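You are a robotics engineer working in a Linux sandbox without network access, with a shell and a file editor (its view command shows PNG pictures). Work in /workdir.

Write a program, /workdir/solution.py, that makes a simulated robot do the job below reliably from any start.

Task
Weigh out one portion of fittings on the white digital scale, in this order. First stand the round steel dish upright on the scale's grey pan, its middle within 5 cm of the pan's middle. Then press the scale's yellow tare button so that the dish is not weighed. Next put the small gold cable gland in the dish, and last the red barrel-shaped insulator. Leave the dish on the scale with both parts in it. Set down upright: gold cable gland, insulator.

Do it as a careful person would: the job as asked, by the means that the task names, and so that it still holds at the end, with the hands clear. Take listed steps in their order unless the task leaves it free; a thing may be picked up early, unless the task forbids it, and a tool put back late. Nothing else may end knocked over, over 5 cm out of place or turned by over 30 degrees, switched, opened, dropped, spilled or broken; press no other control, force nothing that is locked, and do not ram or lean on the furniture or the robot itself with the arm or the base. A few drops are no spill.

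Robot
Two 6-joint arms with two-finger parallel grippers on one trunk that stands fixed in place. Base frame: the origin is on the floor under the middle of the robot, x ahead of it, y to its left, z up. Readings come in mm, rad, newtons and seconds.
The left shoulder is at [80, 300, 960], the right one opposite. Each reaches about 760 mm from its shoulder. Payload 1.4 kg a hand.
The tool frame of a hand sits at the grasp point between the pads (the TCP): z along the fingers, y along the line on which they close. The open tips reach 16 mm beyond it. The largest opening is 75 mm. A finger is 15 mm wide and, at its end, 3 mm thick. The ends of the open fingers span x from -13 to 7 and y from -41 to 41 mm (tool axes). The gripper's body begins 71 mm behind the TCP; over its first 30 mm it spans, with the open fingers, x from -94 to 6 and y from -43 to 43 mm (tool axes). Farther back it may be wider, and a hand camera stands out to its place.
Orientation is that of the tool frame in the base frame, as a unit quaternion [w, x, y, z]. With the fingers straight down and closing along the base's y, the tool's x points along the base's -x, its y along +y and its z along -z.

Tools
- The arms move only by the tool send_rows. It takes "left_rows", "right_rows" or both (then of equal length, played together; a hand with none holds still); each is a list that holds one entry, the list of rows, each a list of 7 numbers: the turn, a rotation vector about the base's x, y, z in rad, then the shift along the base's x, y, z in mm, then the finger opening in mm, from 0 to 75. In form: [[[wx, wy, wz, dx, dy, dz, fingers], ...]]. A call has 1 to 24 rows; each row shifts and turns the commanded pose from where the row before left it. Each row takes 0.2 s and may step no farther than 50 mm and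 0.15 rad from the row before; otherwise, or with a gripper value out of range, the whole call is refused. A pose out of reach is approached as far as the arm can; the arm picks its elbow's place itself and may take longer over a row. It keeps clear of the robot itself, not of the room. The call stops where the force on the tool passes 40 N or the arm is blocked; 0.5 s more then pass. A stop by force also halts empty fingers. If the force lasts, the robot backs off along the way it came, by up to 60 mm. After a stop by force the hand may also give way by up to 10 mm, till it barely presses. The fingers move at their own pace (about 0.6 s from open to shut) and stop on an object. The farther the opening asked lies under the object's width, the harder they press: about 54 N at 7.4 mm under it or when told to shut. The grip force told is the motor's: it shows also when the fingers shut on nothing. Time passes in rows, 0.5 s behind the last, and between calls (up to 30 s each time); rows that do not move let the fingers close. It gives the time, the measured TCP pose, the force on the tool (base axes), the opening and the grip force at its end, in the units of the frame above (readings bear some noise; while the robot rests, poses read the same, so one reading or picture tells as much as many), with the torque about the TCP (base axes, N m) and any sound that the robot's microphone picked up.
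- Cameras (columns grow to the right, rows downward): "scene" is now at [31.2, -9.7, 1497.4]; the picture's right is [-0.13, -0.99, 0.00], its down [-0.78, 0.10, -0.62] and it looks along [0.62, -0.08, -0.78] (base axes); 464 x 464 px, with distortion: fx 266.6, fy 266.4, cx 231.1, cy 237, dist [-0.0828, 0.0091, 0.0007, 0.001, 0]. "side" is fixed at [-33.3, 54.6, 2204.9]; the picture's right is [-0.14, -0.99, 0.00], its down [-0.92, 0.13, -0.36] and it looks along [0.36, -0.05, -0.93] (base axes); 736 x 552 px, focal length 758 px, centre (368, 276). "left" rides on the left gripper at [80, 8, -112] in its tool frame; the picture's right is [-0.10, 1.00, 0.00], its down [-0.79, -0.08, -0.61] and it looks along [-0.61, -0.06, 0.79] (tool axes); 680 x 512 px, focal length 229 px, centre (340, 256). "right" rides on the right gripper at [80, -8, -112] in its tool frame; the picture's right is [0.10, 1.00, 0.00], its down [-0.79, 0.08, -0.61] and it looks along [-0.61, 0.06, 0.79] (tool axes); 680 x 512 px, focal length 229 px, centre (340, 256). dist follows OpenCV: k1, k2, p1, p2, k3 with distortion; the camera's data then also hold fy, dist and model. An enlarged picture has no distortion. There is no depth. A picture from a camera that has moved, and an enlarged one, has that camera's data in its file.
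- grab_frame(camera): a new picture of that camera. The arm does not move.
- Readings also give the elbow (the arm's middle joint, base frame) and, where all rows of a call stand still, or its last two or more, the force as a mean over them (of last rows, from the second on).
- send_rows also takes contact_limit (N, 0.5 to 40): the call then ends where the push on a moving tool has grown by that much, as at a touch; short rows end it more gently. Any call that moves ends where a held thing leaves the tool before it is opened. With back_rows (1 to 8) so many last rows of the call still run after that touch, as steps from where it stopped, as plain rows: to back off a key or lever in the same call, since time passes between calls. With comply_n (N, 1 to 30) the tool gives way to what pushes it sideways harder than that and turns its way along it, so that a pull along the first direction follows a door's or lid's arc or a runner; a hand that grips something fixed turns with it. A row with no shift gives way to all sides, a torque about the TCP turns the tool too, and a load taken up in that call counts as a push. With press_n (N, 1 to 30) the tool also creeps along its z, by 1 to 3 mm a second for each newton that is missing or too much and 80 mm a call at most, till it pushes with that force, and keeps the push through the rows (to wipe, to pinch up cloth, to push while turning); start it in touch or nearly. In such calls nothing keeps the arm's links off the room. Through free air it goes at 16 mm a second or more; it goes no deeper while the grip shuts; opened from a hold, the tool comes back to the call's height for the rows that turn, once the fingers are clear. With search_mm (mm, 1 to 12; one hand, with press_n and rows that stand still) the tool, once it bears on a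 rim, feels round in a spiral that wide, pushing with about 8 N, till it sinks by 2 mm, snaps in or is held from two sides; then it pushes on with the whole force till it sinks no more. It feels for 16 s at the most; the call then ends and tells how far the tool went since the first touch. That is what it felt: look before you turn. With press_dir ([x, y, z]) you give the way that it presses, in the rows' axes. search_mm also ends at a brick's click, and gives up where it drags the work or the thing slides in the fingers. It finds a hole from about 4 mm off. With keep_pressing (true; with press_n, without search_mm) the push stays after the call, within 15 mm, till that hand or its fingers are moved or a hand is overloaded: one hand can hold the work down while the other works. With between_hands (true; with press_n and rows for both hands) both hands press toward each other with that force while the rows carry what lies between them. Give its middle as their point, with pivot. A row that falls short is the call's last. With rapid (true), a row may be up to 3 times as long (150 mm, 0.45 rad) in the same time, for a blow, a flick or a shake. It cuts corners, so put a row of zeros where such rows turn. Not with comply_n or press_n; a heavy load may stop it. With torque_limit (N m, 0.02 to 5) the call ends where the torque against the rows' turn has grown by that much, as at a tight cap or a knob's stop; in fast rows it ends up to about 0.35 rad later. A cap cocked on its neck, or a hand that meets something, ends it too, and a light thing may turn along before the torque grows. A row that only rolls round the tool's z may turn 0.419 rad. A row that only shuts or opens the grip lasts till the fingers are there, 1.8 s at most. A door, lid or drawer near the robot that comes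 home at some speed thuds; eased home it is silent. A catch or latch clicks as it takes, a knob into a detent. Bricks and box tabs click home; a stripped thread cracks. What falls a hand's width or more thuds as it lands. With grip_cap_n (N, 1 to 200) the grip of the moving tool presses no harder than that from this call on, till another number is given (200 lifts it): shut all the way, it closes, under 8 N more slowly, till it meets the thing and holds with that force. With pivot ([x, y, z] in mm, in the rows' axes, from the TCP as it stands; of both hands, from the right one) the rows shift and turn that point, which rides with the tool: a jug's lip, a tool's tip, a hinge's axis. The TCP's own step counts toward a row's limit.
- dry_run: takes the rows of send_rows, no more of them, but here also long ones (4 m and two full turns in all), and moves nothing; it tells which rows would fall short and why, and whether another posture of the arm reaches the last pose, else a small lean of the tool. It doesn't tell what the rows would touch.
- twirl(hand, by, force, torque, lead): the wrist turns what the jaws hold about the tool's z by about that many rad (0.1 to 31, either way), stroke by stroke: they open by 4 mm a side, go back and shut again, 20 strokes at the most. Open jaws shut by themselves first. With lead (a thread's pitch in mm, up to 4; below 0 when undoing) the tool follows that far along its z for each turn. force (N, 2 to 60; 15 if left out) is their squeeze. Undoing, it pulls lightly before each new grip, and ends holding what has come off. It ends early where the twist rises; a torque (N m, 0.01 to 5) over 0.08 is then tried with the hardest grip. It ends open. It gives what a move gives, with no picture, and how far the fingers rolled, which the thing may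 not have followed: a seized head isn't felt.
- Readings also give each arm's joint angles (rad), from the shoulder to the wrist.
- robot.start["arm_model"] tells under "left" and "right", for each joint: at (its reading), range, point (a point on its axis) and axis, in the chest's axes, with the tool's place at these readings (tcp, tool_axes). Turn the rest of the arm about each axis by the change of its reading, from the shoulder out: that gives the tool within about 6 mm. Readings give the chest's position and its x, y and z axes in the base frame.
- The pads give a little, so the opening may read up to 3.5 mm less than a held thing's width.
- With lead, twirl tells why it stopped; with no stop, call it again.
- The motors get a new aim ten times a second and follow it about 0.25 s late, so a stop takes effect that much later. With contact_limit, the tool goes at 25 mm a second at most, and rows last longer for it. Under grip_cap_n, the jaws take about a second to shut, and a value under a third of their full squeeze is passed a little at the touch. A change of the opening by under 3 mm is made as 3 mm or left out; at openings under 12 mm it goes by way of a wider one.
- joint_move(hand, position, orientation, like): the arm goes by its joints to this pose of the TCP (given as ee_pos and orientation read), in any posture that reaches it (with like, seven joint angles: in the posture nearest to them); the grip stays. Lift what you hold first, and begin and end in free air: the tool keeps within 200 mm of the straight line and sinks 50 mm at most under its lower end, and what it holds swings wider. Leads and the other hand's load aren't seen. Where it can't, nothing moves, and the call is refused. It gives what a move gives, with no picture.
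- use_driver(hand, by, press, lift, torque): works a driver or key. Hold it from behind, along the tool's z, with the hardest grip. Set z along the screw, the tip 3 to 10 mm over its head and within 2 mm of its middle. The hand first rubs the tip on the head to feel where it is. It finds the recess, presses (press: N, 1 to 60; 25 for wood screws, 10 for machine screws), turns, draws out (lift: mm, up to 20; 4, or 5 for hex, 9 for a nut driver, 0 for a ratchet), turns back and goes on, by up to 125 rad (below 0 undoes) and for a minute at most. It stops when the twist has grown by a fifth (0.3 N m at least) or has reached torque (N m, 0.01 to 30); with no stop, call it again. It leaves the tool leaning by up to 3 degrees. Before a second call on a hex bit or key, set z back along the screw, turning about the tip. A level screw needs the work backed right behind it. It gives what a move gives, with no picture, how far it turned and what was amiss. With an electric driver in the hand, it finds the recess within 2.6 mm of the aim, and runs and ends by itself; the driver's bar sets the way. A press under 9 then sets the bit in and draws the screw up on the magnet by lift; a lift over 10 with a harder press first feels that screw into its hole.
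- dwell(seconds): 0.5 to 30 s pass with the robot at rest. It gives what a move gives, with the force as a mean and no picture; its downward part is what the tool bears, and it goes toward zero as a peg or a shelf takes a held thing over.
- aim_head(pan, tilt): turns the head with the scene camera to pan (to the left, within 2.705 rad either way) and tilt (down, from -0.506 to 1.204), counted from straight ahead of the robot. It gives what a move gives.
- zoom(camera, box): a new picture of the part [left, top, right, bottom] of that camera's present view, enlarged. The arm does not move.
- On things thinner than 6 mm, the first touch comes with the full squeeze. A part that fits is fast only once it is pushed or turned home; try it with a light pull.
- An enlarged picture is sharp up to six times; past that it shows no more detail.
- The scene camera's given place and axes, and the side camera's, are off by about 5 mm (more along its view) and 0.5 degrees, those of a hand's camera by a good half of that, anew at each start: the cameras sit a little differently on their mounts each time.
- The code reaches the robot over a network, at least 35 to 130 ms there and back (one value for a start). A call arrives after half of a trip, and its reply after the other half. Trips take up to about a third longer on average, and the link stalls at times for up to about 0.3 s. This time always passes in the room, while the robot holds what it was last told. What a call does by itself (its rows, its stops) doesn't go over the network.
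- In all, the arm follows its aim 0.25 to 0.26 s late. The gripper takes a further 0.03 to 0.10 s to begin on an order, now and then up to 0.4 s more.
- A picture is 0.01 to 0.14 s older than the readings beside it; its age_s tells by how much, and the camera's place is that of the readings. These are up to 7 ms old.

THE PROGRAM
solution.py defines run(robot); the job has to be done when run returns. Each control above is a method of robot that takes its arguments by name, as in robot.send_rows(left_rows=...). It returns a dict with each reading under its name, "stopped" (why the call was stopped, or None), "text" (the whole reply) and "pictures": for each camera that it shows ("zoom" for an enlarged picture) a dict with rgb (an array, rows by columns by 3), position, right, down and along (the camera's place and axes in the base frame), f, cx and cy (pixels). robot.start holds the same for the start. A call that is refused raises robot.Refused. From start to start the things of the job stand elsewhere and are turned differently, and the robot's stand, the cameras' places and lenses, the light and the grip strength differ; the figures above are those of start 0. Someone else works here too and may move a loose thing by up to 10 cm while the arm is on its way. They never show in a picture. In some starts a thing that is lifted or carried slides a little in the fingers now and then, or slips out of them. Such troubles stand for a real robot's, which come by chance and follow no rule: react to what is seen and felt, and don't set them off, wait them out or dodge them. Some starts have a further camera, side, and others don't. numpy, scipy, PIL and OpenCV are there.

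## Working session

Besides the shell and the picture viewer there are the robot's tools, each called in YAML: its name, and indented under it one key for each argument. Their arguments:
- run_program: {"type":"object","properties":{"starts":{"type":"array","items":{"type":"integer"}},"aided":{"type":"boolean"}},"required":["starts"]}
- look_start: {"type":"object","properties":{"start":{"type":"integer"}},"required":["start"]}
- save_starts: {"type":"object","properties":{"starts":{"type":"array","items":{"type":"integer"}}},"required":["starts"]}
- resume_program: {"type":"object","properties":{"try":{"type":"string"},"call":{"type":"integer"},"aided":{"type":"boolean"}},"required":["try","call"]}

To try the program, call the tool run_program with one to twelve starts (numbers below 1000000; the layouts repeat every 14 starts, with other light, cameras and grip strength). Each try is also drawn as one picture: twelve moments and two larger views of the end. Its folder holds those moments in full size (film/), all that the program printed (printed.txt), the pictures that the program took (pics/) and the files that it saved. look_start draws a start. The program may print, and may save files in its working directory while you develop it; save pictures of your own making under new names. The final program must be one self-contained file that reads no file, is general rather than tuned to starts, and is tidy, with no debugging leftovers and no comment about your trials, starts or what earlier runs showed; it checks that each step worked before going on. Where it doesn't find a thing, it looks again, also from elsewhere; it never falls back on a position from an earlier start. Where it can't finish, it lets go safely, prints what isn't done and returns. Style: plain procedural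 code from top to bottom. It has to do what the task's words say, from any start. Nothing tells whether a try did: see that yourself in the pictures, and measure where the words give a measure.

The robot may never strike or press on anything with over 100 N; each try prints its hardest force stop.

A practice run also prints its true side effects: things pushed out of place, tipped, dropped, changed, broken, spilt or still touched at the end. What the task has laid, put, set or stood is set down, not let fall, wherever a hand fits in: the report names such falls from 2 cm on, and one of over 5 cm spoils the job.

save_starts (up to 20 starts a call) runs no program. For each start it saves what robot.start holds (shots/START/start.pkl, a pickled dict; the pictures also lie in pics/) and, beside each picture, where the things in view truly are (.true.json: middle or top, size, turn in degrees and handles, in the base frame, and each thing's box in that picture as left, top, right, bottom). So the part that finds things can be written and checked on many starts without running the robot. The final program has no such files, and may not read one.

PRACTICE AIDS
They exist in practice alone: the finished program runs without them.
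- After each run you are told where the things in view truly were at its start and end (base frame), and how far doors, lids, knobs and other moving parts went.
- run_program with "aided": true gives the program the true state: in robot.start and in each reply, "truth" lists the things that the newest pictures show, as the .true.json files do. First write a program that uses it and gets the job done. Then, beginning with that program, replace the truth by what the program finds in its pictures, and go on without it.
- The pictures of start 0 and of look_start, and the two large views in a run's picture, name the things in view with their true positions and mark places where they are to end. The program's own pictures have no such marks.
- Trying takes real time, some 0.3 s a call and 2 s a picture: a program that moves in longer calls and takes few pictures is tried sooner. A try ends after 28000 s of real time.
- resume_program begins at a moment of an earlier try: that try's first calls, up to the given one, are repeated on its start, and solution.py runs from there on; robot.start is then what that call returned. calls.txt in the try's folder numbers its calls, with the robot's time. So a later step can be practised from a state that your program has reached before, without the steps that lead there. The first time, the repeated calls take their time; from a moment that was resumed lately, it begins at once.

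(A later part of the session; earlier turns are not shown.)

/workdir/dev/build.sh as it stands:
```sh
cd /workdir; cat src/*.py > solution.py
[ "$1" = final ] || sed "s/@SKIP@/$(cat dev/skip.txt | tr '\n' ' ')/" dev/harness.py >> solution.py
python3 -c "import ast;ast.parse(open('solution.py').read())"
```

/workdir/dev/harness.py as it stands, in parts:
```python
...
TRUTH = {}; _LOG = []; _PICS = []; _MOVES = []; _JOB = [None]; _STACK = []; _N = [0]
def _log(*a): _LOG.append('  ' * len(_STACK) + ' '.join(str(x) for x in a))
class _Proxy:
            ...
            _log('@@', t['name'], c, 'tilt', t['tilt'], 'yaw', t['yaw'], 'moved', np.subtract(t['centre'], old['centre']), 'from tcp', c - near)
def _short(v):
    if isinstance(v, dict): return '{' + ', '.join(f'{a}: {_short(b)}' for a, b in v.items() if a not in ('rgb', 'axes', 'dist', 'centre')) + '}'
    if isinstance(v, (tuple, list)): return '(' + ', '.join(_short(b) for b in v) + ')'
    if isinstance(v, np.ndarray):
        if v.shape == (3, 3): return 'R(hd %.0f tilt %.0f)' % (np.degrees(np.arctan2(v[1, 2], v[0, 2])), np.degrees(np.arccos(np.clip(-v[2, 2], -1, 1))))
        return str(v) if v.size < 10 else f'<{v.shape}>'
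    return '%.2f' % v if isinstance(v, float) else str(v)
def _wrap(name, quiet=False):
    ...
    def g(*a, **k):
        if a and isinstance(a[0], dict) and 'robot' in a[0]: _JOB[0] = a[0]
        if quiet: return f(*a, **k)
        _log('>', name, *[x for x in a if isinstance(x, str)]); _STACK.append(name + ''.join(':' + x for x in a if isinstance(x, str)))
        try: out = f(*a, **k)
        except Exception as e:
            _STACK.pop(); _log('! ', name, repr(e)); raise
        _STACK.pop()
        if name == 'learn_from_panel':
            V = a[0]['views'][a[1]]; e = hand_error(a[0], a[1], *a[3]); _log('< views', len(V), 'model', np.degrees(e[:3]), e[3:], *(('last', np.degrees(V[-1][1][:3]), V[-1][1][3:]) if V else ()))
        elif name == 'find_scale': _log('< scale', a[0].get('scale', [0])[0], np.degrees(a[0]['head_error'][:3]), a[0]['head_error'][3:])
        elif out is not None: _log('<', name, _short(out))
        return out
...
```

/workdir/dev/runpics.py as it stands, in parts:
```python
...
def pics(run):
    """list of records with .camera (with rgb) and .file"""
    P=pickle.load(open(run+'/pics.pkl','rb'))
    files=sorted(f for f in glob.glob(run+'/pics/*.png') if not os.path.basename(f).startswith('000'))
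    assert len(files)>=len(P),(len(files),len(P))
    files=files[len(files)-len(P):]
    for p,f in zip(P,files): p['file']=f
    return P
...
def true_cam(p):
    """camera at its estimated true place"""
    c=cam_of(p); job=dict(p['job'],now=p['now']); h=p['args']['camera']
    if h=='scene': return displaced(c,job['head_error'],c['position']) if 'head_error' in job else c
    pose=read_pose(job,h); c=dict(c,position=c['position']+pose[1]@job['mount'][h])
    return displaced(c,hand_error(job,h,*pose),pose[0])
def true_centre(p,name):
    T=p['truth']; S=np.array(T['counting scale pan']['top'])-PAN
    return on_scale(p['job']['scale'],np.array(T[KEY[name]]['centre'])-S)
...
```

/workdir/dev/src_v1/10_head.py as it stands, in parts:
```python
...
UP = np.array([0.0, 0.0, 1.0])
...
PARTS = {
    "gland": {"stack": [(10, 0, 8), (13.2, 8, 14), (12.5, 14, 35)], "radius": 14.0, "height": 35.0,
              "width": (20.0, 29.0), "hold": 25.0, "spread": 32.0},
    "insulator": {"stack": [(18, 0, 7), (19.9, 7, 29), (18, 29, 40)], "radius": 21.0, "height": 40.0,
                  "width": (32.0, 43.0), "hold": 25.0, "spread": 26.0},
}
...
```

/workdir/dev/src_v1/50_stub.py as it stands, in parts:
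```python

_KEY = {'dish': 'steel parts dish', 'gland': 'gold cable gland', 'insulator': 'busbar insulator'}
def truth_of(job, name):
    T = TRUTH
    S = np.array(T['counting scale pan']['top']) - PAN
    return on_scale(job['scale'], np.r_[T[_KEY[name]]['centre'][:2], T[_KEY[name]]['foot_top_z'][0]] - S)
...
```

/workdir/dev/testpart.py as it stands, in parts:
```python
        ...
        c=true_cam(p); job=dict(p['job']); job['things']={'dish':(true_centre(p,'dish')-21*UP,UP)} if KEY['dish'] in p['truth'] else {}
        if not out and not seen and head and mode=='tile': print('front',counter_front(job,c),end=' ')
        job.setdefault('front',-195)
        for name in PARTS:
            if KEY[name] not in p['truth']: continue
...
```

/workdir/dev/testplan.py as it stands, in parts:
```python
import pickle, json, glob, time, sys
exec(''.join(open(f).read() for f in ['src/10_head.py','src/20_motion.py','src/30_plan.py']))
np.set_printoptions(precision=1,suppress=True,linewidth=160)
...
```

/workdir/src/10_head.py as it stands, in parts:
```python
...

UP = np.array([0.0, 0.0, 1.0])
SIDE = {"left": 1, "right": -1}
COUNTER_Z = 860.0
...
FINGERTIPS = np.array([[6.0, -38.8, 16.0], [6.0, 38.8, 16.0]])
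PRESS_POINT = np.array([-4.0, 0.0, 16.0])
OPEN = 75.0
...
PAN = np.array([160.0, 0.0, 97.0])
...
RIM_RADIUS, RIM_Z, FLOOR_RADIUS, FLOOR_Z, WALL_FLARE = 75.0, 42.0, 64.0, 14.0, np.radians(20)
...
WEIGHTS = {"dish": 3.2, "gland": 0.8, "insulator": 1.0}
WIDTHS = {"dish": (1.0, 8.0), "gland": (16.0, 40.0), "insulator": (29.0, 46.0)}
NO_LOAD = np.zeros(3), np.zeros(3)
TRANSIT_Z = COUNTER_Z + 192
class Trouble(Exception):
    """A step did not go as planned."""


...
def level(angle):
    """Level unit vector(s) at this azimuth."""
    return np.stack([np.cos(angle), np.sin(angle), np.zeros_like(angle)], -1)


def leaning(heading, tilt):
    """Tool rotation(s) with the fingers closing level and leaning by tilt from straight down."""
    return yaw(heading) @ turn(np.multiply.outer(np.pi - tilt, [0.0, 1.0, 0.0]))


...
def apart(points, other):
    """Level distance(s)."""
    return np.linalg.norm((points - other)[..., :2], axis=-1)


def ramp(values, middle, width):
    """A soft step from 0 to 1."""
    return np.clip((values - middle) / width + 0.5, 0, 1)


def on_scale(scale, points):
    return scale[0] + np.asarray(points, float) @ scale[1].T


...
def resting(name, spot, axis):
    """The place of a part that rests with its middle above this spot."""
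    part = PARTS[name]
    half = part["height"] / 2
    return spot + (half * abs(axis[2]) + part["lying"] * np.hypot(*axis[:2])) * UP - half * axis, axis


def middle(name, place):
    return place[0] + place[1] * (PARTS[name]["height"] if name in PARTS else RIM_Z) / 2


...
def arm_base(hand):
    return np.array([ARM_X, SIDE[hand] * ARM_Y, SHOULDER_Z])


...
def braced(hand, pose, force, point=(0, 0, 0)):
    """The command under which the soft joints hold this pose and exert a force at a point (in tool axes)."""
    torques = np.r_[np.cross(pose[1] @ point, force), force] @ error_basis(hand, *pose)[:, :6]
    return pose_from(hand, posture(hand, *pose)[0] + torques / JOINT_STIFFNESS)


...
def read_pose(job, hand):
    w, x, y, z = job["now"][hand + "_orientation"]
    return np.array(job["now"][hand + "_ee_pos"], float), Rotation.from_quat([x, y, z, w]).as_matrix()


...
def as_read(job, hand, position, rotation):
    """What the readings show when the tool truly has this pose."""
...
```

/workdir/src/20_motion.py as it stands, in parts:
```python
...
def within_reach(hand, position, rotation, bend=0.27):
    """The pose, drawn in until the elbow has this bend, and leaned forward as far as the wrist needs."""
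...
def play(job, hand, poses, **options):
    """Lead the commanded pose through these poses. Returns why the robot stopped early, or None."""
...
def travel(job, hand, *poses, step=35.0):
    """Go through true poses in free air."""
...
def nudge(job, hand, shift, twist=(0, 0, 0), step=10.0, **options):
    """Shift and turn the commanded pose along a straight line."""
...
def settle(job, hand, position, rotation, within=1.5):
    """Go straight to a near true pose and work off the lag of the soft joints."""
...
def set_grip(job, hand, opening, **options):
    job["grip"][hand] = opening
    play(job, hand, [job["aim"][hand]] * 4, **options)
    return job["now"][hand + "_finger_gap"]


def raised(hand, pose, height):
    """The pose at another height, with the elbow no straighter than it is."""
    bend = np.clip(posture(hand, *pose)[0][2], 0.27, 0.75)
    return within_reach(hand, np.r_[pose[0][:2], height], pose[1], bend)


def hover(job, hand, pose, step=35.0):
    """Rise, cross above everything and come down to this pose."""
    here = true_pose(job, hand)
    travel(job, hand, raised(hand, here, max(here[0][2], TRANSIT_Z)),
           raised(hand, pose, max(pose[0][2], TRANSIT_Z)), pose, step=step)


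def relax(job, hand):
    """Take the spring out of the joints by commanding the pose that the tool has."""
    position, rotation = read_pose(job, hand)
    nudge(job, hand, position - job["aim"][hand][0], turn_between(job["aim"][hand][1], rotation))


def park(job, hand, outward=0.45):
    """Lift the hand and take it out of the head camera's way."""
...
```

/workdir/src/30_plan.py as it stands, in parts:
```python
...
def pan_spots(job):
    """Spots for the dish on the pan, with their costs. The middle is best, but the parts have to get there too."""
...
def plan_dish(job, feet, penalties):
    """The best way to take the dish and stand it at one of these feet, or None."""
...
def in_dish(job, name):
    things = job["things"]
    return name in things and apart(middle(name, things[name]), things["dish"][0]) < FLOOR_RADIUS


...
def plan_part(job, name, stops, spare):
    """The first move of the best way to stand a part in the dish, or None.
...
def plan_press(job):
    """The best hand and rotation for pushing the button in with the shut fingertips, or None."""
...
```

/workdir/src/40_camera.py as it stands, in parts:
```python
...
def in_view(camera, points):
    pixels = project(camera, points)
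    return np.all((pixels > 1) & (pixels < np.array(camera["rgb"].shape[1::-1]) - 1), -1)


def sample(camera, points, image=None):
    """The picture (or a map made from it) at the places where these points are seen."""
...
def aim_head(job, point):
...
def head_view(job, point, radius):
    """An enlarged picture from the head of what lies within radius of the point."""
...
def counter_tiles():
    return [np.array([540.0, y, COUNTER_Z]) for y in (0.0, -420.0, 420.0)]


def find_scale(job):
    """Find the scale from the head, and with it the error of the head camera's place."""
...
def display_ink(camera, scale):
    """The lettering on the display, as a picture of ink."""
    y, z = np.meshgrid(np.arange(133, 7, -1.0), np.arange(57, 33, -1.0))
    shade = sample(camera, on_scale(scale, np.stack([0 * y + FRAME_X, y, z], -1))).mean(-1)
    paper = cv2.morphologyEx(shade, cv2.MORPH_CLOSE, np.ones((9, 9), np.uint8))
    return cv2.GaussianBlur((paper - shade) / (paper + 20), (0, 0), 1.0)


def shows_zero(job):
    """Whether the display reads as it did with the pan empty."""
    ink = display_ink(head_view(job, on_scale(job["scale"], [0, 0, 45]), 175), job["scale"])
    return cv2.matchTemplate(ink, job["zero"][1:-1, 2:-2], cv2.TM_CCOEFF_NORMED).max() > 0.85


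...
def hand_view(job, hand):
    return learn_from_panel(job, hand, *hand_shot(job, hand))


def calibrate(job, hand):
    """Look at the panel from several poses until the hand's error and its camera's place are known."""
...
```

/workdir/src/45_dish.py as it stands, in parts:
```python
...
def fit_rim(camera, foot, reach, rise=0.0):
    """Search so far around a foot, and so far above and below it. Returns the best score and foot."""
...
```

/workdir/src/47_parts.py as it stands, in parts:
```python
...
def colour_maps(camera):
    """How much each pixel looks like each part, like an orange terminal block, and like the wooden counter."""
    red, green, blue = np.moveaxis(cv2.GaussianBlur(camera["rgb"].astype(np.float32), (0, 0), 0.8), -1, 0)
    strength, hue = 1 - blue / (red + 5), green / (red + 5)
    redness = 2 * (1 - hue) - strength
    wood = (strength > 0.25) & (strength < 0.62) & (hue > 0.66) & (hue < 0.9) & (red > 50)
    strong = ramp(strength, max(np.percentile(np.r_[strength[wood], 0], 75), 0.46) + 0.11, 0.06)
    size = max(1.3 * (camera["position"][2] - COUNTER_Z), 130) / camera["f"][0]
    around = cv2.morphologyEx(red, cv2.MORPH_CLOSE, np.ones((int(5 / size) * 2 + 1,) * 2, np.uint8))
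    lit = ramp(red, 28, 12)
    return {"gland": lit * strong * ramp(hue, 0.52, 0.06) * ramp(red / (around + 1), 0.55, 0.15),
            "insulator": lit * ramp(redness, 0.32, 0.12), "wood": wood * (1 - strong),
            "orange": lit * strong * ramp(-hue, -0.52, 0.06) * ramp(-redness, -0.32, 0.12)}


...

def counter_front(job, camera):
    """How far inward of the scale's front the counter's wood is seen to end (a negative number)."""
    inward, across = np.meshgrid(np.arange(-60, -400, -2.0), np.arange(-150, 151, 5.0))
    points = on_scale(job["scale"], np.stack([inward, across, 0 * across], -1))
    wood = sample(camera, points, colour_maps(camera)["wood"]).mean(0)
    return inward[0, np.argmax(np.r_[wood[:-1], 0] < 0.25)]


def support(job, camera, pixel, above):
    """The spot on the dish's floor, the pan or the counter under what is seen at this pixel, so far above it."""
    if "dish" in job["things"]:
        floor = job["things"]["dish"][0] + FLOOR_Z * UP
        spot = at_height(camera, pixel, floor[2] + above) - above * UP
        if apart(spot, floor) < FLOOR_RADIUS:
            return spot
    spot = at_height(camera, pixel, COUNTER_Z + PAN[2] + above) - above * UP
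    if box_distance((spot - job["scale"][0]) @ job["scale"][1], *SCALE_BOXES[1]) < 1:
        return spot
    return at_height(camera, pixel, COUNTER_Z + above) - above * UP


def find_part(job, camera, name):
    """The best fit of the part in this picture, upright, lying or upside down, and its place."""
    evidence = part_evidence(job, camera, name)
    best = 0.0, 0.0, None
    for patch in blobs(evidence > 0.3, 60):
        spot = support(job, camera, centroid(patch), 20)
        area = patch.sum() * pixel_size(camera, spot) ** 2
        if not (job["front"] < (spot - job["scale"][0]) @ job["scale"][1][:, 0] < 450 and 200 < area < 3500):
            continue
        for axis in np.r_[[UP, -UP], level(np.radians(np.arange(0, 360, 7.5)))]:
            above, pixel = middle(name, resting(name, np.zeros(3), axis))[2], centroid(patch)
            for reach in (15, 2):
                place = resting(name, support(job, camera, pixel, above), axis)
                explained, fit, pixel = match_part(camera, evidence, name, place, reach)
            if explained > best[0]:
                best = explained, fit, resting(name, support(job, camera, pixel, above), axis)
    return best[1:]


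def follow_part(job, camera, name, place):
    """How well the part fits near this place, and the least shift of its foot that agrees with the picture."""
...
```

View /tmp/m.png

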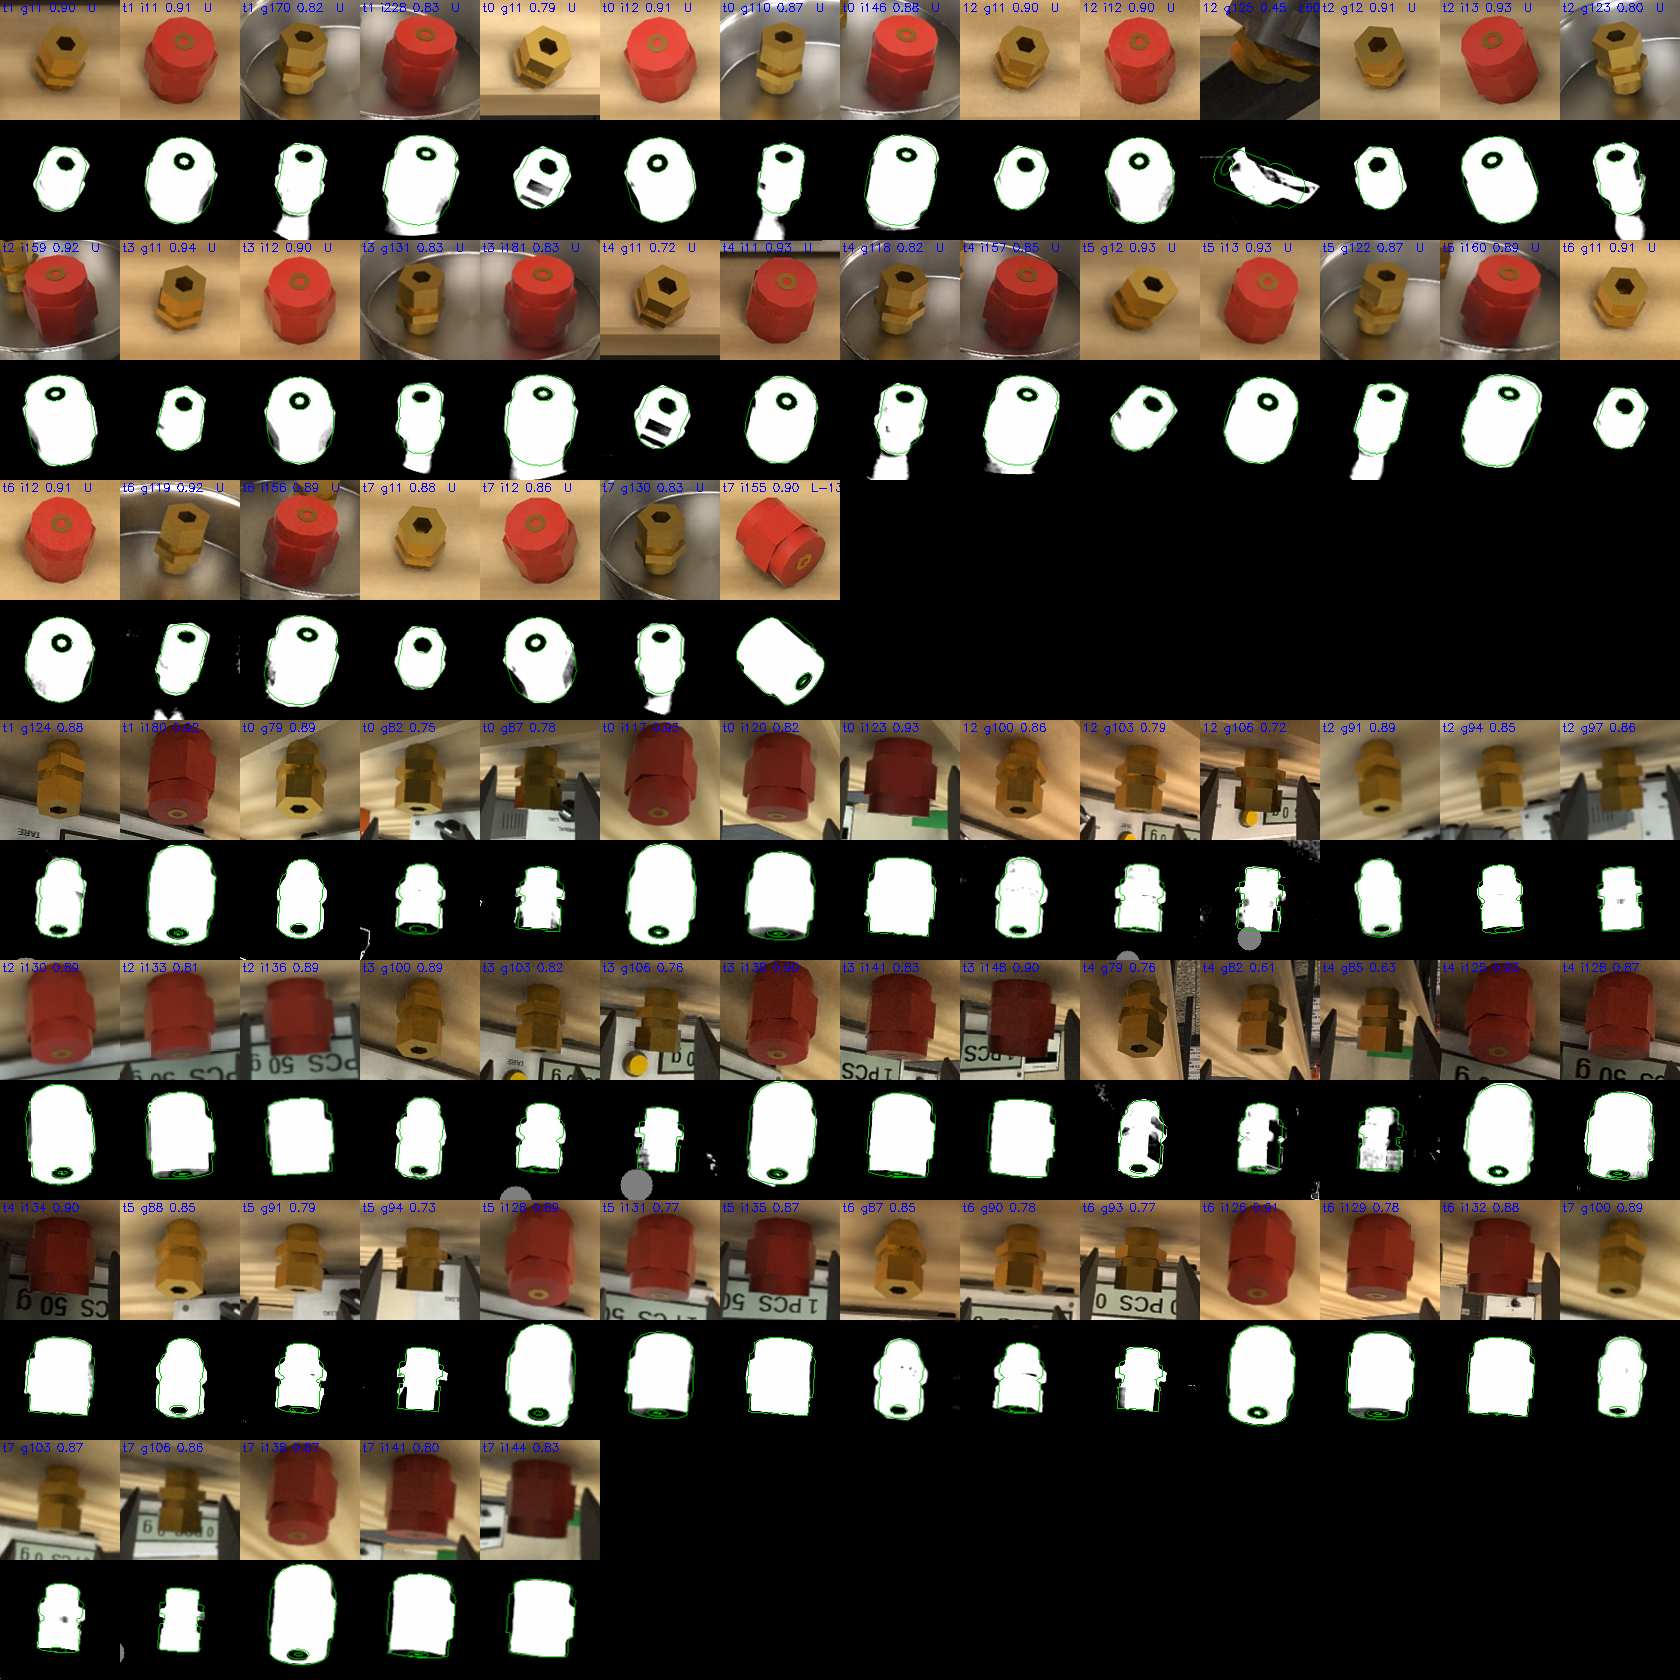

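```bash
cd /workdir && export OMP_NUM_THREADS=1 OPENBLAS_NUM_THREADS=1; sed -i 's/lit = ramp(red, 28, 12)/lit = ramp(red, 20, 10)/; s/ramp(red \/ (around + 1), 0.55, 0.15)/ramp(red \/ (around + 1), 0.47, 0.12)/' src/47_parts.py; cat > /tmp/t.py <<'EOF'
exec(open('/workdir/dev/runpics.py').read().split("if __name__")[0])
ims=[]; T={'dish':[],'pan':[],'gland':[],'insulator':[]}; F={k:[] for k in T}
rng=np.random.default_rng(0)
for run in sorted(glob.glob('runs/007*')):
    P=pics(run); c=true_cam(P[3]); m=colour_maps(c)
    ims.append(cv2.resize(np.vstack([c['rgb'][...,::-1],(np.dstack([m['wood'],m['gland'],m['orange']])*255).astype(np.uint8)]),(200,400),interpolation=cv2.INTER_AREA))
    for p in P:
        st=' '.join(p['stack'])
        if p['args']['camera'] not in p['job']['mount']: continue
        kind='dish' if 'look_closely' in st and 'dish' in st else 'pan' if 'set_down:gland' in st or 'set_down:ins' in st else st.split(':')[-1] if 'look_closely' in st else None
        if not kind: continue
        c=true_cam(p); name='dish' if kind=='pan' else kind; f=true_centre(p,name)-(21 if name=='dish' else PARTS[name]['height']/2)*UP
        if name=='dish' and c['position'][2]-f[2]<42+22 or f[2]<800: continue
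        for k in range(4):
            g=f+(0 if k==0 else rng.uniform(40,100))*level(rng.uniform(0,7))
            fit,s=fit_rim(c,g,24,12) if name=='dish' else follow_part(p['job'],c,name,(g,UP))
            if k==0: T[kind].append((round(fit,2),int(np.linalg.norm(s-g)),int(c['position'][2]-f[2]-42)))
            elif np.linalg.norm(s-g)<(24 if name=='dish' else 12): F[kind].append(round(fit,2))
for k in T: print(k,'true',' '.join('%.2f/%d/%d'%t for t in sorted(T[k])),'\n   false',[float(v) for v in sorted(F[k])[-8:]])
cv2.imwrite('/tmp/m.png',np.hstack(ims))
EOF
python3 /tmp/t.py
```

```text
dish true 0.67/4/28 0.68/5/37 0.69/15/30 0.70/8/75 0.71/8/26 0.72/4/39 0.72/4/64 0.72/9/64 0.73/3/81 0.74/4/49 0.74/4/73 0.75/2/62 0.75/5/75 0.76/8/59 
   false [0.46, 0.47, 0.5]
pan true 0.35/4/25 0.36/5/26 0.37/2/24 0.42/4/22 0.55/2/70 0.56/12/75 0.57/4/73 0.58/7/54 0.58/10/63 0.60/3/62 0.61/4/77 0.61/8/65 0.61/8/76 0.62/4/67 0.64/5/53 0.65/5/67 0.66/4/54 0.70/6/74 
   false [0.2, 0.2, 0.22, 0.22, 0.24, 0.25, 0.29, 0.29]
gland true 0.63/1/23 0.74/2/28 0.77/1/23 0.78/2/18 0.79/1/10 0.81/1/14 0.84/0/55 0.84/1/55 0.85/0/49 0.85/2/16 0.85/2/57 0.87/0/45 0.88/0/47 0.88/1/13 0.88/3/62 0.89/2/52 
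   false [0.1599999964237213, 0.6200000047683716]
insulator true 0.77/1/26 0.78/4/30 0.80/4/15 0.81/1/26 0.82/1/32 0.83/2/15 0.87/0/30 0.87/3/54 0.89/0/64 0.89/1/60 0.90/1/54 0.91/3/66 0.93/0/65 0.93/2/68 
   false [-0.10000000149011612]
```

View /tmp/m.png

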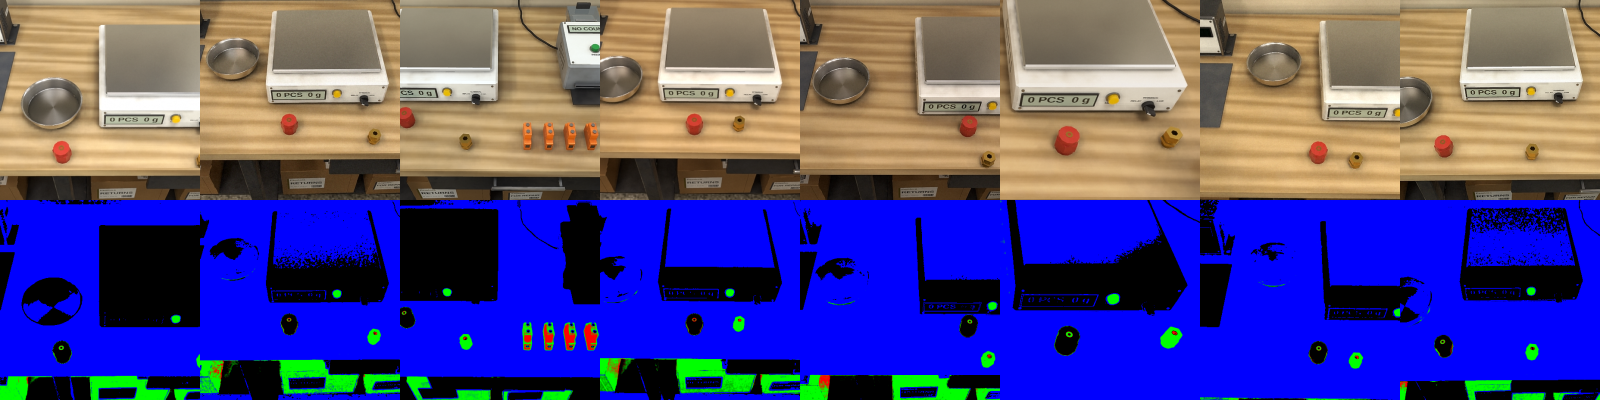

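```bash
cd /workdir && export OMP_NUM_THREADS=1 OPENBLAS_NUM_THREADS=1; python3 - <<'EOF'
s=open('src/47_parts.py').read()
s=s.replace('''    strong = ramp(strength, max(np.percentile(np.r_[strength[wood], 0], 75), 0.46) + 0.11, 0.06)
''','''    usual = max(np.percentile(np.r_[strength[wood], 0], 75), 0.46)
    strong = ramp(strength, usual + 0.11, 0.06)
''')
s=s.replace('ramp(hue, 0.52, 0.06) * ramp(red /','ramp(hue, 0.54, 0.08) * ramp(red /')
s=s.replace('''"wood": wood * (1 - strong),
''','''
            "wood": wood * (1 - strong) * (strength > usual - 0.16),
''').replace("0.32, 0.12), \n","0.32, 0.12),\n").replace('ramp(-hue, -0.52, 0.06) * ramp(-redness, -0.32, 0.12)','ramp(-hue, -0.6, 0.06)')
a=s.index('def counter_front'); b=s.index('def support')
s=s[:a]+s[b:]
s=s.replace('''job["front"] < (spot - job["scale"][0]) @ job["scale"][1][:, 0] < 450''','''job["front"] < spot[0] < 900''')
open('src/47_parts.py','w').write(s)
s=open('src/40_camera.py').read()
s=s.replace("np.array([540.0, y, COUNTER_Z])","np.array([490.0, y, COUNTER_Z])")
open('src/40_camera.py','w').write(s)
s=open('src/10_head.py').read()
s=s.replace('''    """A step did not go as planned."""
''','''    """A step did not go as planned and has to be tried again."""


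class Stuck(Exception):
    """The job cannot go on."""
''')
open('src/10_head.py','w').write(s)
s=open('dev/testpart.py').read()
s=s.replace("        if not out and not seen and head and mode=='tile': print('front',counter_front(job,c),end=' ')\n        job.setdefault('front',-195)\n","        job.setdefault('front',job['scale'][0][0]-195)\n")
open('dev/testpart.py','w').write(s)
EOF
rm src/50_stub.py
cat > src/50_survey.py <<'EOF'
# ---------------------------------------------------------------- finding the things

def find(job, camera, name, near, reach):
    """The best fit of a thing in this picture, and its place. The dish is sought within reach of a point."""
    if name in PARTS:
        return find_part(job, camera, name)
    pan = on_scale(job["scale"], PAN)
    fits = [fit_rim(camera, np.r_[near[:2], COUNTER_Z], reach)]
    if apart(pan, near) < reach + 150:
        fits.append(fit_rim(camera, pan, 120))
    fit, foot = max(fits, key=lambda found: found[0] * in_view(camera, found[1] + RIM_Z * UP))
    return fit, (foot, UP)


def look_for(job, name, near):
    """The thing's place if a close view from the head shows it about there, else None."""
    for _ in range(2):
        fit, place = find(job, head_view(job, near, 110), name, near, 75)
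        if fit < (0.45 if name == "dish" else 0.55):
            return None
        before, near = near, middle(name, place)
        if apart(near, before) < 30:
            break
    return place


def survey(job):
    """Find the things from the head: first where they are expected, then all over the counter."""
    expected, things, tiles = job["things"], {}, []
    job["things"] = things
    for name in ("dish", *PARTS):
        place = look_for(job, name, middle(name, expected[name])) if name in expected else None
        if place is None:
            tiles = tiles or [(head_view(job, tile, 260), tile) for tile in counter_tiles()]
            finds = [find(job, camera, name, tile, 270) for camera, tile in tiles]
            for fit, rough in sorted(finds, key=lambda found: -found[0]):
                if place is None and fit > 0.35:
                    place = look_for(job, name, middle(name, rough))
        if place is not None:
            things[name] = place


def search(job, name):
    """Make sure that a thing's place is known: if need be look with the arms aside, then from the hands."""
    if name not in job["things"]:
        for hand in SIDE:
            park(job, hand, outward=1.1)
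        survey(job)
    for hand in SIDE:
        for heading in SIDE[hand] * np.radians([-50, -15, 25]):
            if name in job["things"]:
                break
            calibrate(job, hand)
            job["grip"][hand] = OPEN
            above = arm_base(hand) + 370 * level(heading) + 130 * UP
            hover(job, hand, within_reach(hand, above, leaning(heading, np.radians(25))))
            fit, place = find(job, hand_view(job, hand), name, above + 130 * level(heading), 200)
            if fit > 0.6:
                job["things"][name] = place
        park(job, hand)
    if name not in job["things"]:
        raise Stuck(f"the {name} is nowhere to be seen")


def counter_map(job, kind, heights):
    """A grid of spots on the counter, and how much the head sees this kind of colour at these heights above each."""
    x, y = np.meshgrid(np.arange(220, 651, 5.0), np.arange(-600, 601, 5.0), indexing="ij")
    spots = np.stack([x, y, 0 * x + COUNTER_Z], -1)
    points = spots + np.multiply.outer(heights, UP)[:, None, None]
    cameras = [head_view(job, tile, 260) for tile in counter_tiles()]
    seen = [in_view(camera, points) * sample(camera, points, colour_maps(camera)[kind]) for camera in cameras]
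    return spots, np.max(seen, 0).min(0)


def counter_front(job):
    """The x at which the counter's wood ends on the robot's side."""
    spots, wood = counter_map(job, "wood", [0.0])
    gaps = (wood[:, 60:-60].mean(1) < 0.3) & (spots[:, 0, 0] < job["scale"][0][0] - 60)
    return np.r_[220.0, spots[gaps, 0, 0]].max()


def find_clutter(job):
    """The spots that the terminal blocks stand on, or None."""
    spots, orange = counter_map(job, "orange", [8.0, 25.0, 42.0])
    taken = (orange > 0.5) & (spots[..., 0] > job["front"])
    for name, place in job["things"].items():
        taken &= apart(spots, middle(name, place)) > (RIM_RADIUS + 10 if name == "dish" else 30)
    return cKDTree(spots[taken][:, :2]) if taken.any() else None


def counter_stops(job, name):
    """Places on bare counter, spread along it, where a part can be put down between two grips."""
    spots, wood = counter_map(job, "wood", [0.0])
    bare = ndimage.median_filter(wood > 0.5, 3) & (spots[..., 0] > job["front"])
    room = 5 * ndimage.distance_transform_edt(np.pad(bare, 1))[1:-1, 1:-1]
    reach = np.min([apart(spots, arm_base(hand)) for hand in SIDE], 0)
    merit = np.where(room > 50, np.minimum(room, 110) - np.maximum(reach - 420, 0), -np.inf)
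    chosen = []
    for y in np.arange(-360, 361, 120):
        near = np.where(abs(spots[..., 1] - y) < 50, merit, -np.inf)
        if np.isfinite(near.max()):
            chosen.append(spots[np.unravel_index(near.argmax(), near.shape)])
    own = middle(name, job["things"][name])
    if own[2] < COUNTER_Z + 25 and own[0] > job["front"] + 50:
        chosen.append(np.r_[own[:2], COUNTER_Z])
    axes = [UP] if job["things"][name][1][2] > 0.9 else [UP, *level(np.radians(np.arange(0, 360, 30.0)))]
    return [resting(name, spot, axis) for spot in chosen for axis in axes]


def sighted(job, hand, name, foot, least=0.52):
    """Where the hand's own camera sees the thing that should be at this foot."""
    camera = hand_view(job, hand)
    if name in PARTS:
        fit, seen = follow_part(job, camera, name, (foot, job["things"][name][1]))
    elif camera["position"][2] > foot[2] + RIM_Z + 25:
        fit, seen = fit_rim(camera, foot, 24, 12)
    else:
        return foot
    if fit < least or np.linalg.norm(seen - foot) > (12 if name in PARTS else 24):
        raise Trouble(f"the {name} is not where it was seen")
    return seen


EOF
cat > src/60_steps.py <<'EOF'
# ---------------------------------------------------------------- taking and setting down

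def holds(job, plan):
    least, most = WIDTHS[plan["name"]]
    return least < job["now"][plan["hand"] + "_finger_gap"] < most


def check_hold(job, plan):
    if not holds(job, plan):
        raise Trouble(f"the {plan['name']} is not in the {plan['hand']} hand")


def take(job, plan):
    """Approach a thing under the hand camera's guidance, grip it and lift it."""
    name, hand, rotation, offset = plan["name"], plan["hand"], plan["rotation"], plan["offset"]
    surveyed, axis = job["things"][name]
    least = 0.45 if name in PARTS else 0.52
    calibrate(job, hand)
    job["grip"][hand] = plan["opening"]
    hover(job, hand, (surveyed + offset + 60 * UP, rotation))
    foot = sighted(job, hand, name, surveyed, least)
    travel(job, hand, (foot + offset + 30 * plan["way"], rotation), step=12)
    settle(job, hand, foot + offset + 30 * plan["way"], rotation, 3.5)
    foot = (foot + sighted(job, hand, name, foot, least)) / 2 if name == "dish" else sighted(job, hand, name, foot, least)
    settle(job, hand, foot + offset, rotation)
    set_grip(job, hand, 0)
    job["held"] = dict(plan, foot=foot, put_rotation=rotation, into_dish=False)
    check_hold(job, plan)
    if apart(plan["foot"], surveyed) < 80:
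        plan["foot"] = plan["foot"] + foot - surveyed
    job["load"][hand] = WEIGHTS[name] * UP, rotation.T @ (middle(name, (-offset, axis)))
    travel(job, hand, (foot + offset + 45 * UP, rotation), step=12)
    check_hold(job, plan)


def set_down(job, plan):
    """Carry the held thing to its place, lower it until it bears there, let go and draw back."""
    name, hand, rotation = plan["name"], plan["hand"], plan["put_rotation"]
    carried = rotation @ plan["rotation"].T
    position = plan["foot"] + carried @ plan["offset"]
    height = TRANSIT_Z
    if plan["into_dish"]:
        height = max(height, job["things"]["dish"][0][2] + RIM_Z + 55 - (rotation @ HAND_CAMERA)[2])
    hover(job, hand, raised(hand, (position, rotation), height), step=22)
    check_hold(job, plan)
    if plan["into_dish"]:
        dish = job["things"]["dish"][0]
        position = position + 0.7 * (sighted(job, hand, "dish", dish, 0.42) - dish)
    travel(job, hand, (position + 22 * UP, rotation), step=12)
    settle(job, hand, position + 10 * UP, rotation, 3)
    check_hold(job, plan)
    settle(job, hand, position + 4 * UP, rotation, 2)
    weight, centre = job["load"][hand]
    low = within_reach(hand, *as_read(job, hand, position - UP, rotation))
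    play(job, hand, [braced(hand, low, force * UP, centre) for force in np.linspace(weight[2], -2.0, 10)])
    relax(job, hand)
    set_grip(job, hand, job["now"][hand + "_finger_gap"] + 14)
    job["held"], job["load"][hand] = None, NO_LOAD
    job["things"][name] = plan["foot"], carried @ job["things"][name][1]
    travel(job, hand, (position + 35 * (carried @ plan["way"] if name == "dish" else UP), rotation), step=10)


def clear_hands(job):
    """Put back whatever is still held, and take both hands out of the way."""
    plan = job["held"]
    if plan is not None and holds(job, plan):
        set_down(job, plan)
    job["held"] = None
    for hand in SIDE:
        job["load"][hand] = NO_LOAD
        park(job, hand)


def let_go(job):
    """Last resort: lower whatever is still held until it touches, open the hand and lift it."""
    plan = job["held"]
    if plan is not None and holds(job, plan):
        hand = plan["hand"]
        nudge(job, hand, (COUNTER_Z - job["aim"][hand][0][2]) * UP, contact_limit=6)
        set_grip(job, hand, plan["opening"])
        nudge(job, hand, 70 * UP)


# ---------------------------------------------------------------- the steps of the job

def stand_dish(job):
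    plan = plan_dish(job, *pan_spots(job))
    if plan is None:
        raise Stuck("no hand can bring the dish to the pan")
    if not any(in_dish(job, name) for name in PARTS):
        job["tared"] = False
    take(job, plan)
    set_down(job, plan)


def tare(job):
    """Push the button with the shut fingertips, harder and harder until it clicks, and read the display."""
    plan = plan_press(job)
    if plan is None:
        raise Stuck("no hand can get at the tare button")
    hand, position, rotation = plan["hand"], plan["position"], plan["rotation"]
    inward = job["scale"][1][:, 0]
    calibrate(job, hand)
    job["grip"][hand] = 0
    hover(job, hand, (position - 18 * inward + 45 * UP, rotation))
    hand_view(job, hand)
    settle(job, hand, position - 18 * inward, rotation, 3)
    hand_view(job, hand)
    settle(job, hand, position - 7 * inward, rotation)
    pose = as_read(job, hand, position + 2 * inward, rotation)
    for force in (3, 6, 9, 12, 16, 20, 25):
        if play(job, hand, [braced(hand, pose, force * inward, PRESS_POINT)]) or "click" in str(job["now"].get("heard")):
            break
    play(job, hand, [braced(hand, pose, rest * inward, PRESS_POINT) for rest in np.linspace(force, 0, 4)])
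    nudge(job, hand, -20 * inward)
    park(job, hand)
    job["tared"] = shows_zero(job)
    if not job["tared"]:
        raise Trouble("the display does not read zero")


def move_part(job, name):
    """Stand the part in the dish or, if one grip cannot do that, bring it one grip nearer to it."""
    plans = [plan_part(job, name, [], spare) for spare in (24.0, 12.0)]
    if not any(plan and plan["cost"] < 85 for plan in plans):
        stops = counter_stops(job, name)
        plans.append(plan_part(job, name, stops, 24.0) or plan_part(job, name, stops, 12.0))
    if not any(plans):
        raise Stuck(f"no hand can stand the {name} in the dish")
    plan = min(filter(None, plans), key=lambda found: found["cost"])
    take(job, plan)
    set_down(job, plan)


def steps_left(job):
    """What remains to be done, in order, going by the last survey."""
    things, pan = job["things"], on_scale(job["scale"], PAN)
    placed = "dish" in things and np.linalg.norm(things["dish"][0] - pan) < 45
    done = {"dish": placed, "tare": job["tared"]}
    done.update({name: "dish" in things and in_dish(job, name) and things[name][1][2] > 0.9 for name in PARTS})
    return [step for step in done if not done[step]]


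def get_bearings(job):
    """Find the scale and the counter's edge, note the empty scale's display, and see what stands where."""
    for outward, y in ((0.45, 0.0), (1.1, -150.0), (1.1, 150.0)):
        for hand in SIDE:
            park(job, hand, outward)
        aim_head(job, np.array([520.0, y, COUNTER_Z]))
        camera = find_scale(job)
        if camera is not None:
            break
    else:
        raise Stuck("the scale is nowhere to be seen")
    job["zero"] = display_ink(camera, job["scale"])
    job["front"] = counter_front(job)
    survey(job)
    job["clutter"] = find_clutter(job)


def run(robot):
    job = {"robot": robot, "now": robot.start, "views": {hand: [] for hand in SIDE}, "mount": {},
           "grip": {hand: OPEN for hand in SIDE}, "load": {hand: NO_LOAD for hand in SIDE},
           "things": {}, "held": None, "tared": False}
    job["aim"] = {hand: read_pose(job, hand) for hand in SIDE}
    left = list(STEPS)
    try:
        get_bearings(job)
        for rounds_left in range(16, -1, -1):
            try:
                clear_hands(job)
                survey(job)
                search(job, "dish")
                left = steps_left(job)
                if left and left[0] in PARTS:
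                    search(job, left[0])
                    left = steps_left(job)
                if not left or not rounds_left:
                    break
                if left[0] == "dish":
                    stand_dish(job)
                elif left[0] == "tare":
                    tare(job)
                else:
                    move_part(job, left[0])
            except Trouble as trouble:
                print(f"Trying again: {trouble}.")
    except (Stuck, Trouble, robot.Refused) as reason:
        print(f"Giving up: {reason}.")
    let_go(job)
    print("Not done: " + "; ".join(STEPS[step] for step in left) + "." if left else "The job is done.")
EOF
python3 - <<'EOF'
s=open('src/10_head.py').read()
s=s.replace('''UP = np.array([0.0, 0.0, 1.0])''','''STEPS = {"dish": "stand the dish on the pan", "tare": "tare the scale",
         "gland": "stand the gland in the dish", "insulator": "stand the insulator in the dish"}
UP = np.array([0.0, 0.0, 1.0])''').replace("PRESS_POINT = ","HAND_CAMERA = np.array([80.0, 0.0, -112.0])\nPRESS_POINT = ")
open('src/10_head.py','w').write(s)
s=open('dev/harness.py').read()
s=s.replace("        elif out is not None: _log","        elif name == 'survey': _log('< things', *[f'{n}: {middle(n, p)} {p[1]}' + (f' err {middle(n, p) - _tc(a[0], n)}' if _tc(a[0], n) is not None else '') for n, p in a[0]['things'].items()])\n        elif out is not None: _log")
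s=s.replace("def _short(v):","""_KEY = {'dish': 'steel parts dish', 'gland': 'gold cable gland', 'insulator': 'busbar insulator'}
def _tc(job, n):
    if _KEY[n] in TRUTH and 'counting scale pan' in TRUTH: return on_scale(job['scale'], np.array(TRUTH[_KEY[n]]['centre']) - np.array(TRUTH['counting scale pan']['top']) + PAN)
def _short(v):""")
s=s.replace("    if isinstance(v, (tuple, list)): return","    if isinstance(v, list) and len(v) > 6: return f'<{len(v)} items>'\n    if isinstance(v, (tuple, list)): return").replace("isinstance(v, float)","isinstance(v, (float, np.floating))")
open('dev/harness.py','w').write(s)
open('dev/skip.txt','w').write('apart ramp tipped_to resting middle in_dish part_grips grip_costs centroid edge_field rim_scores colour_maps outline match_part part_evidence support find_part counter_map holds look_for search clear_hands\n')
EOF
sed -i "s/^def _log(\*a)/def _log(*a)/; s/        if name == 'learn_from_panel':/        if name == 'fit_rim' and _STACK and _STACK[-1].startswith('find'): _LOG.pop()\n        elif name == 'learn_from_panel':/" dev/harness.py; bash dev/build.sh; cat dev/testplan.py
```

```text
import pickle, json, glob, time, sys
exec(''.join(open(f).read() for f in ['src/10_head.py','src/20_motion.py','src/30_plan.py']))
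np.set_printoptions(precision=1,suppress=True,linewidth=160)
def desc(hand,p,R):
    a,room=posture(hand,p,R); z=R[:,2]
    return 'hd%4.0f(az%4.0f) tilt%3.0f room%.2f'%(np.degrees(np.arctan2(z[1],z[0])),np.degrees(azimuth(hand,p)),np.degrees(np.arccos(-z[2])),room)
def layout(i):
    T={};cl=[]
    for f in glob.glob(f'shots/{i}/pics/*.true.json'):
        for t in json.load(open(f))['things']:
            T[t['name']]=t
            if t['name']=='terminal block': cl+=[np.array(t['centre'][:2])+[a,b] for a in range(-28,29,7) for b in (-8,8)]
    f=lambda n:np.r_[T[n]['centre'][:2],860]
    return dict(scale=(np.array(T['counting scale pan']['top'])-PAN,np.eye(3)),things=dict(dish=f('steel parts dish'),gland=f('gold cable gland'),insulator=f('busbar insulator')),clutter=cKDTree(cl))
def whole(job,verbose=True):
    pr=print if verbose else lambda *a:None
    t=time.time(); P=plan_dish(job,*pan_spots(job))
    if P is None: pr('  NO DISH'); return 'dish'
    pr('  dish %.1f'%P['cost'],P['hand'],desc(P['hand'],job['things']['dish']+P['offset'],P['rotation']),'->',desc(P['hand'],P['foot']+yaw(P['swing'])@P['offset'],yaw(P['swing'])@P['rotation']),(P['foot']-on_scale(job['scale'],PAN))[:2],'%.1fs'%(time.time()-t))
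    job['things']['dish']=P['foot']
    P=plan_press(job)
    if P is None: pr('  NO PRESS'); return 'press'
    pr('  press %.1f'%P['cost'],P['hand'],desc(P['hand'],P['position'],P['rotation']))
    for n in PARTS:
        t=time.time(); P=plan_part(job,n,*dish_spots(job,n))
        if P is None: pr('  NO',n); return n
        pr('  %s %.1f'%(n[:5],P['cost']),P['hand'],P['opening'],desc(P['hand'],job['things'][n]+25*UP,P['rotation']),'->',desc(P['hand'],P['foot']+25*UP,P['put_rotation']),(P['foot']-job['things']['dish'])[:2],'%.1fs'%(time.time()-t))
        job['things'][n]=P['foot']
if __name__=='__main__':
    for i in range(14):
        print(i); whole(layout(i))
```

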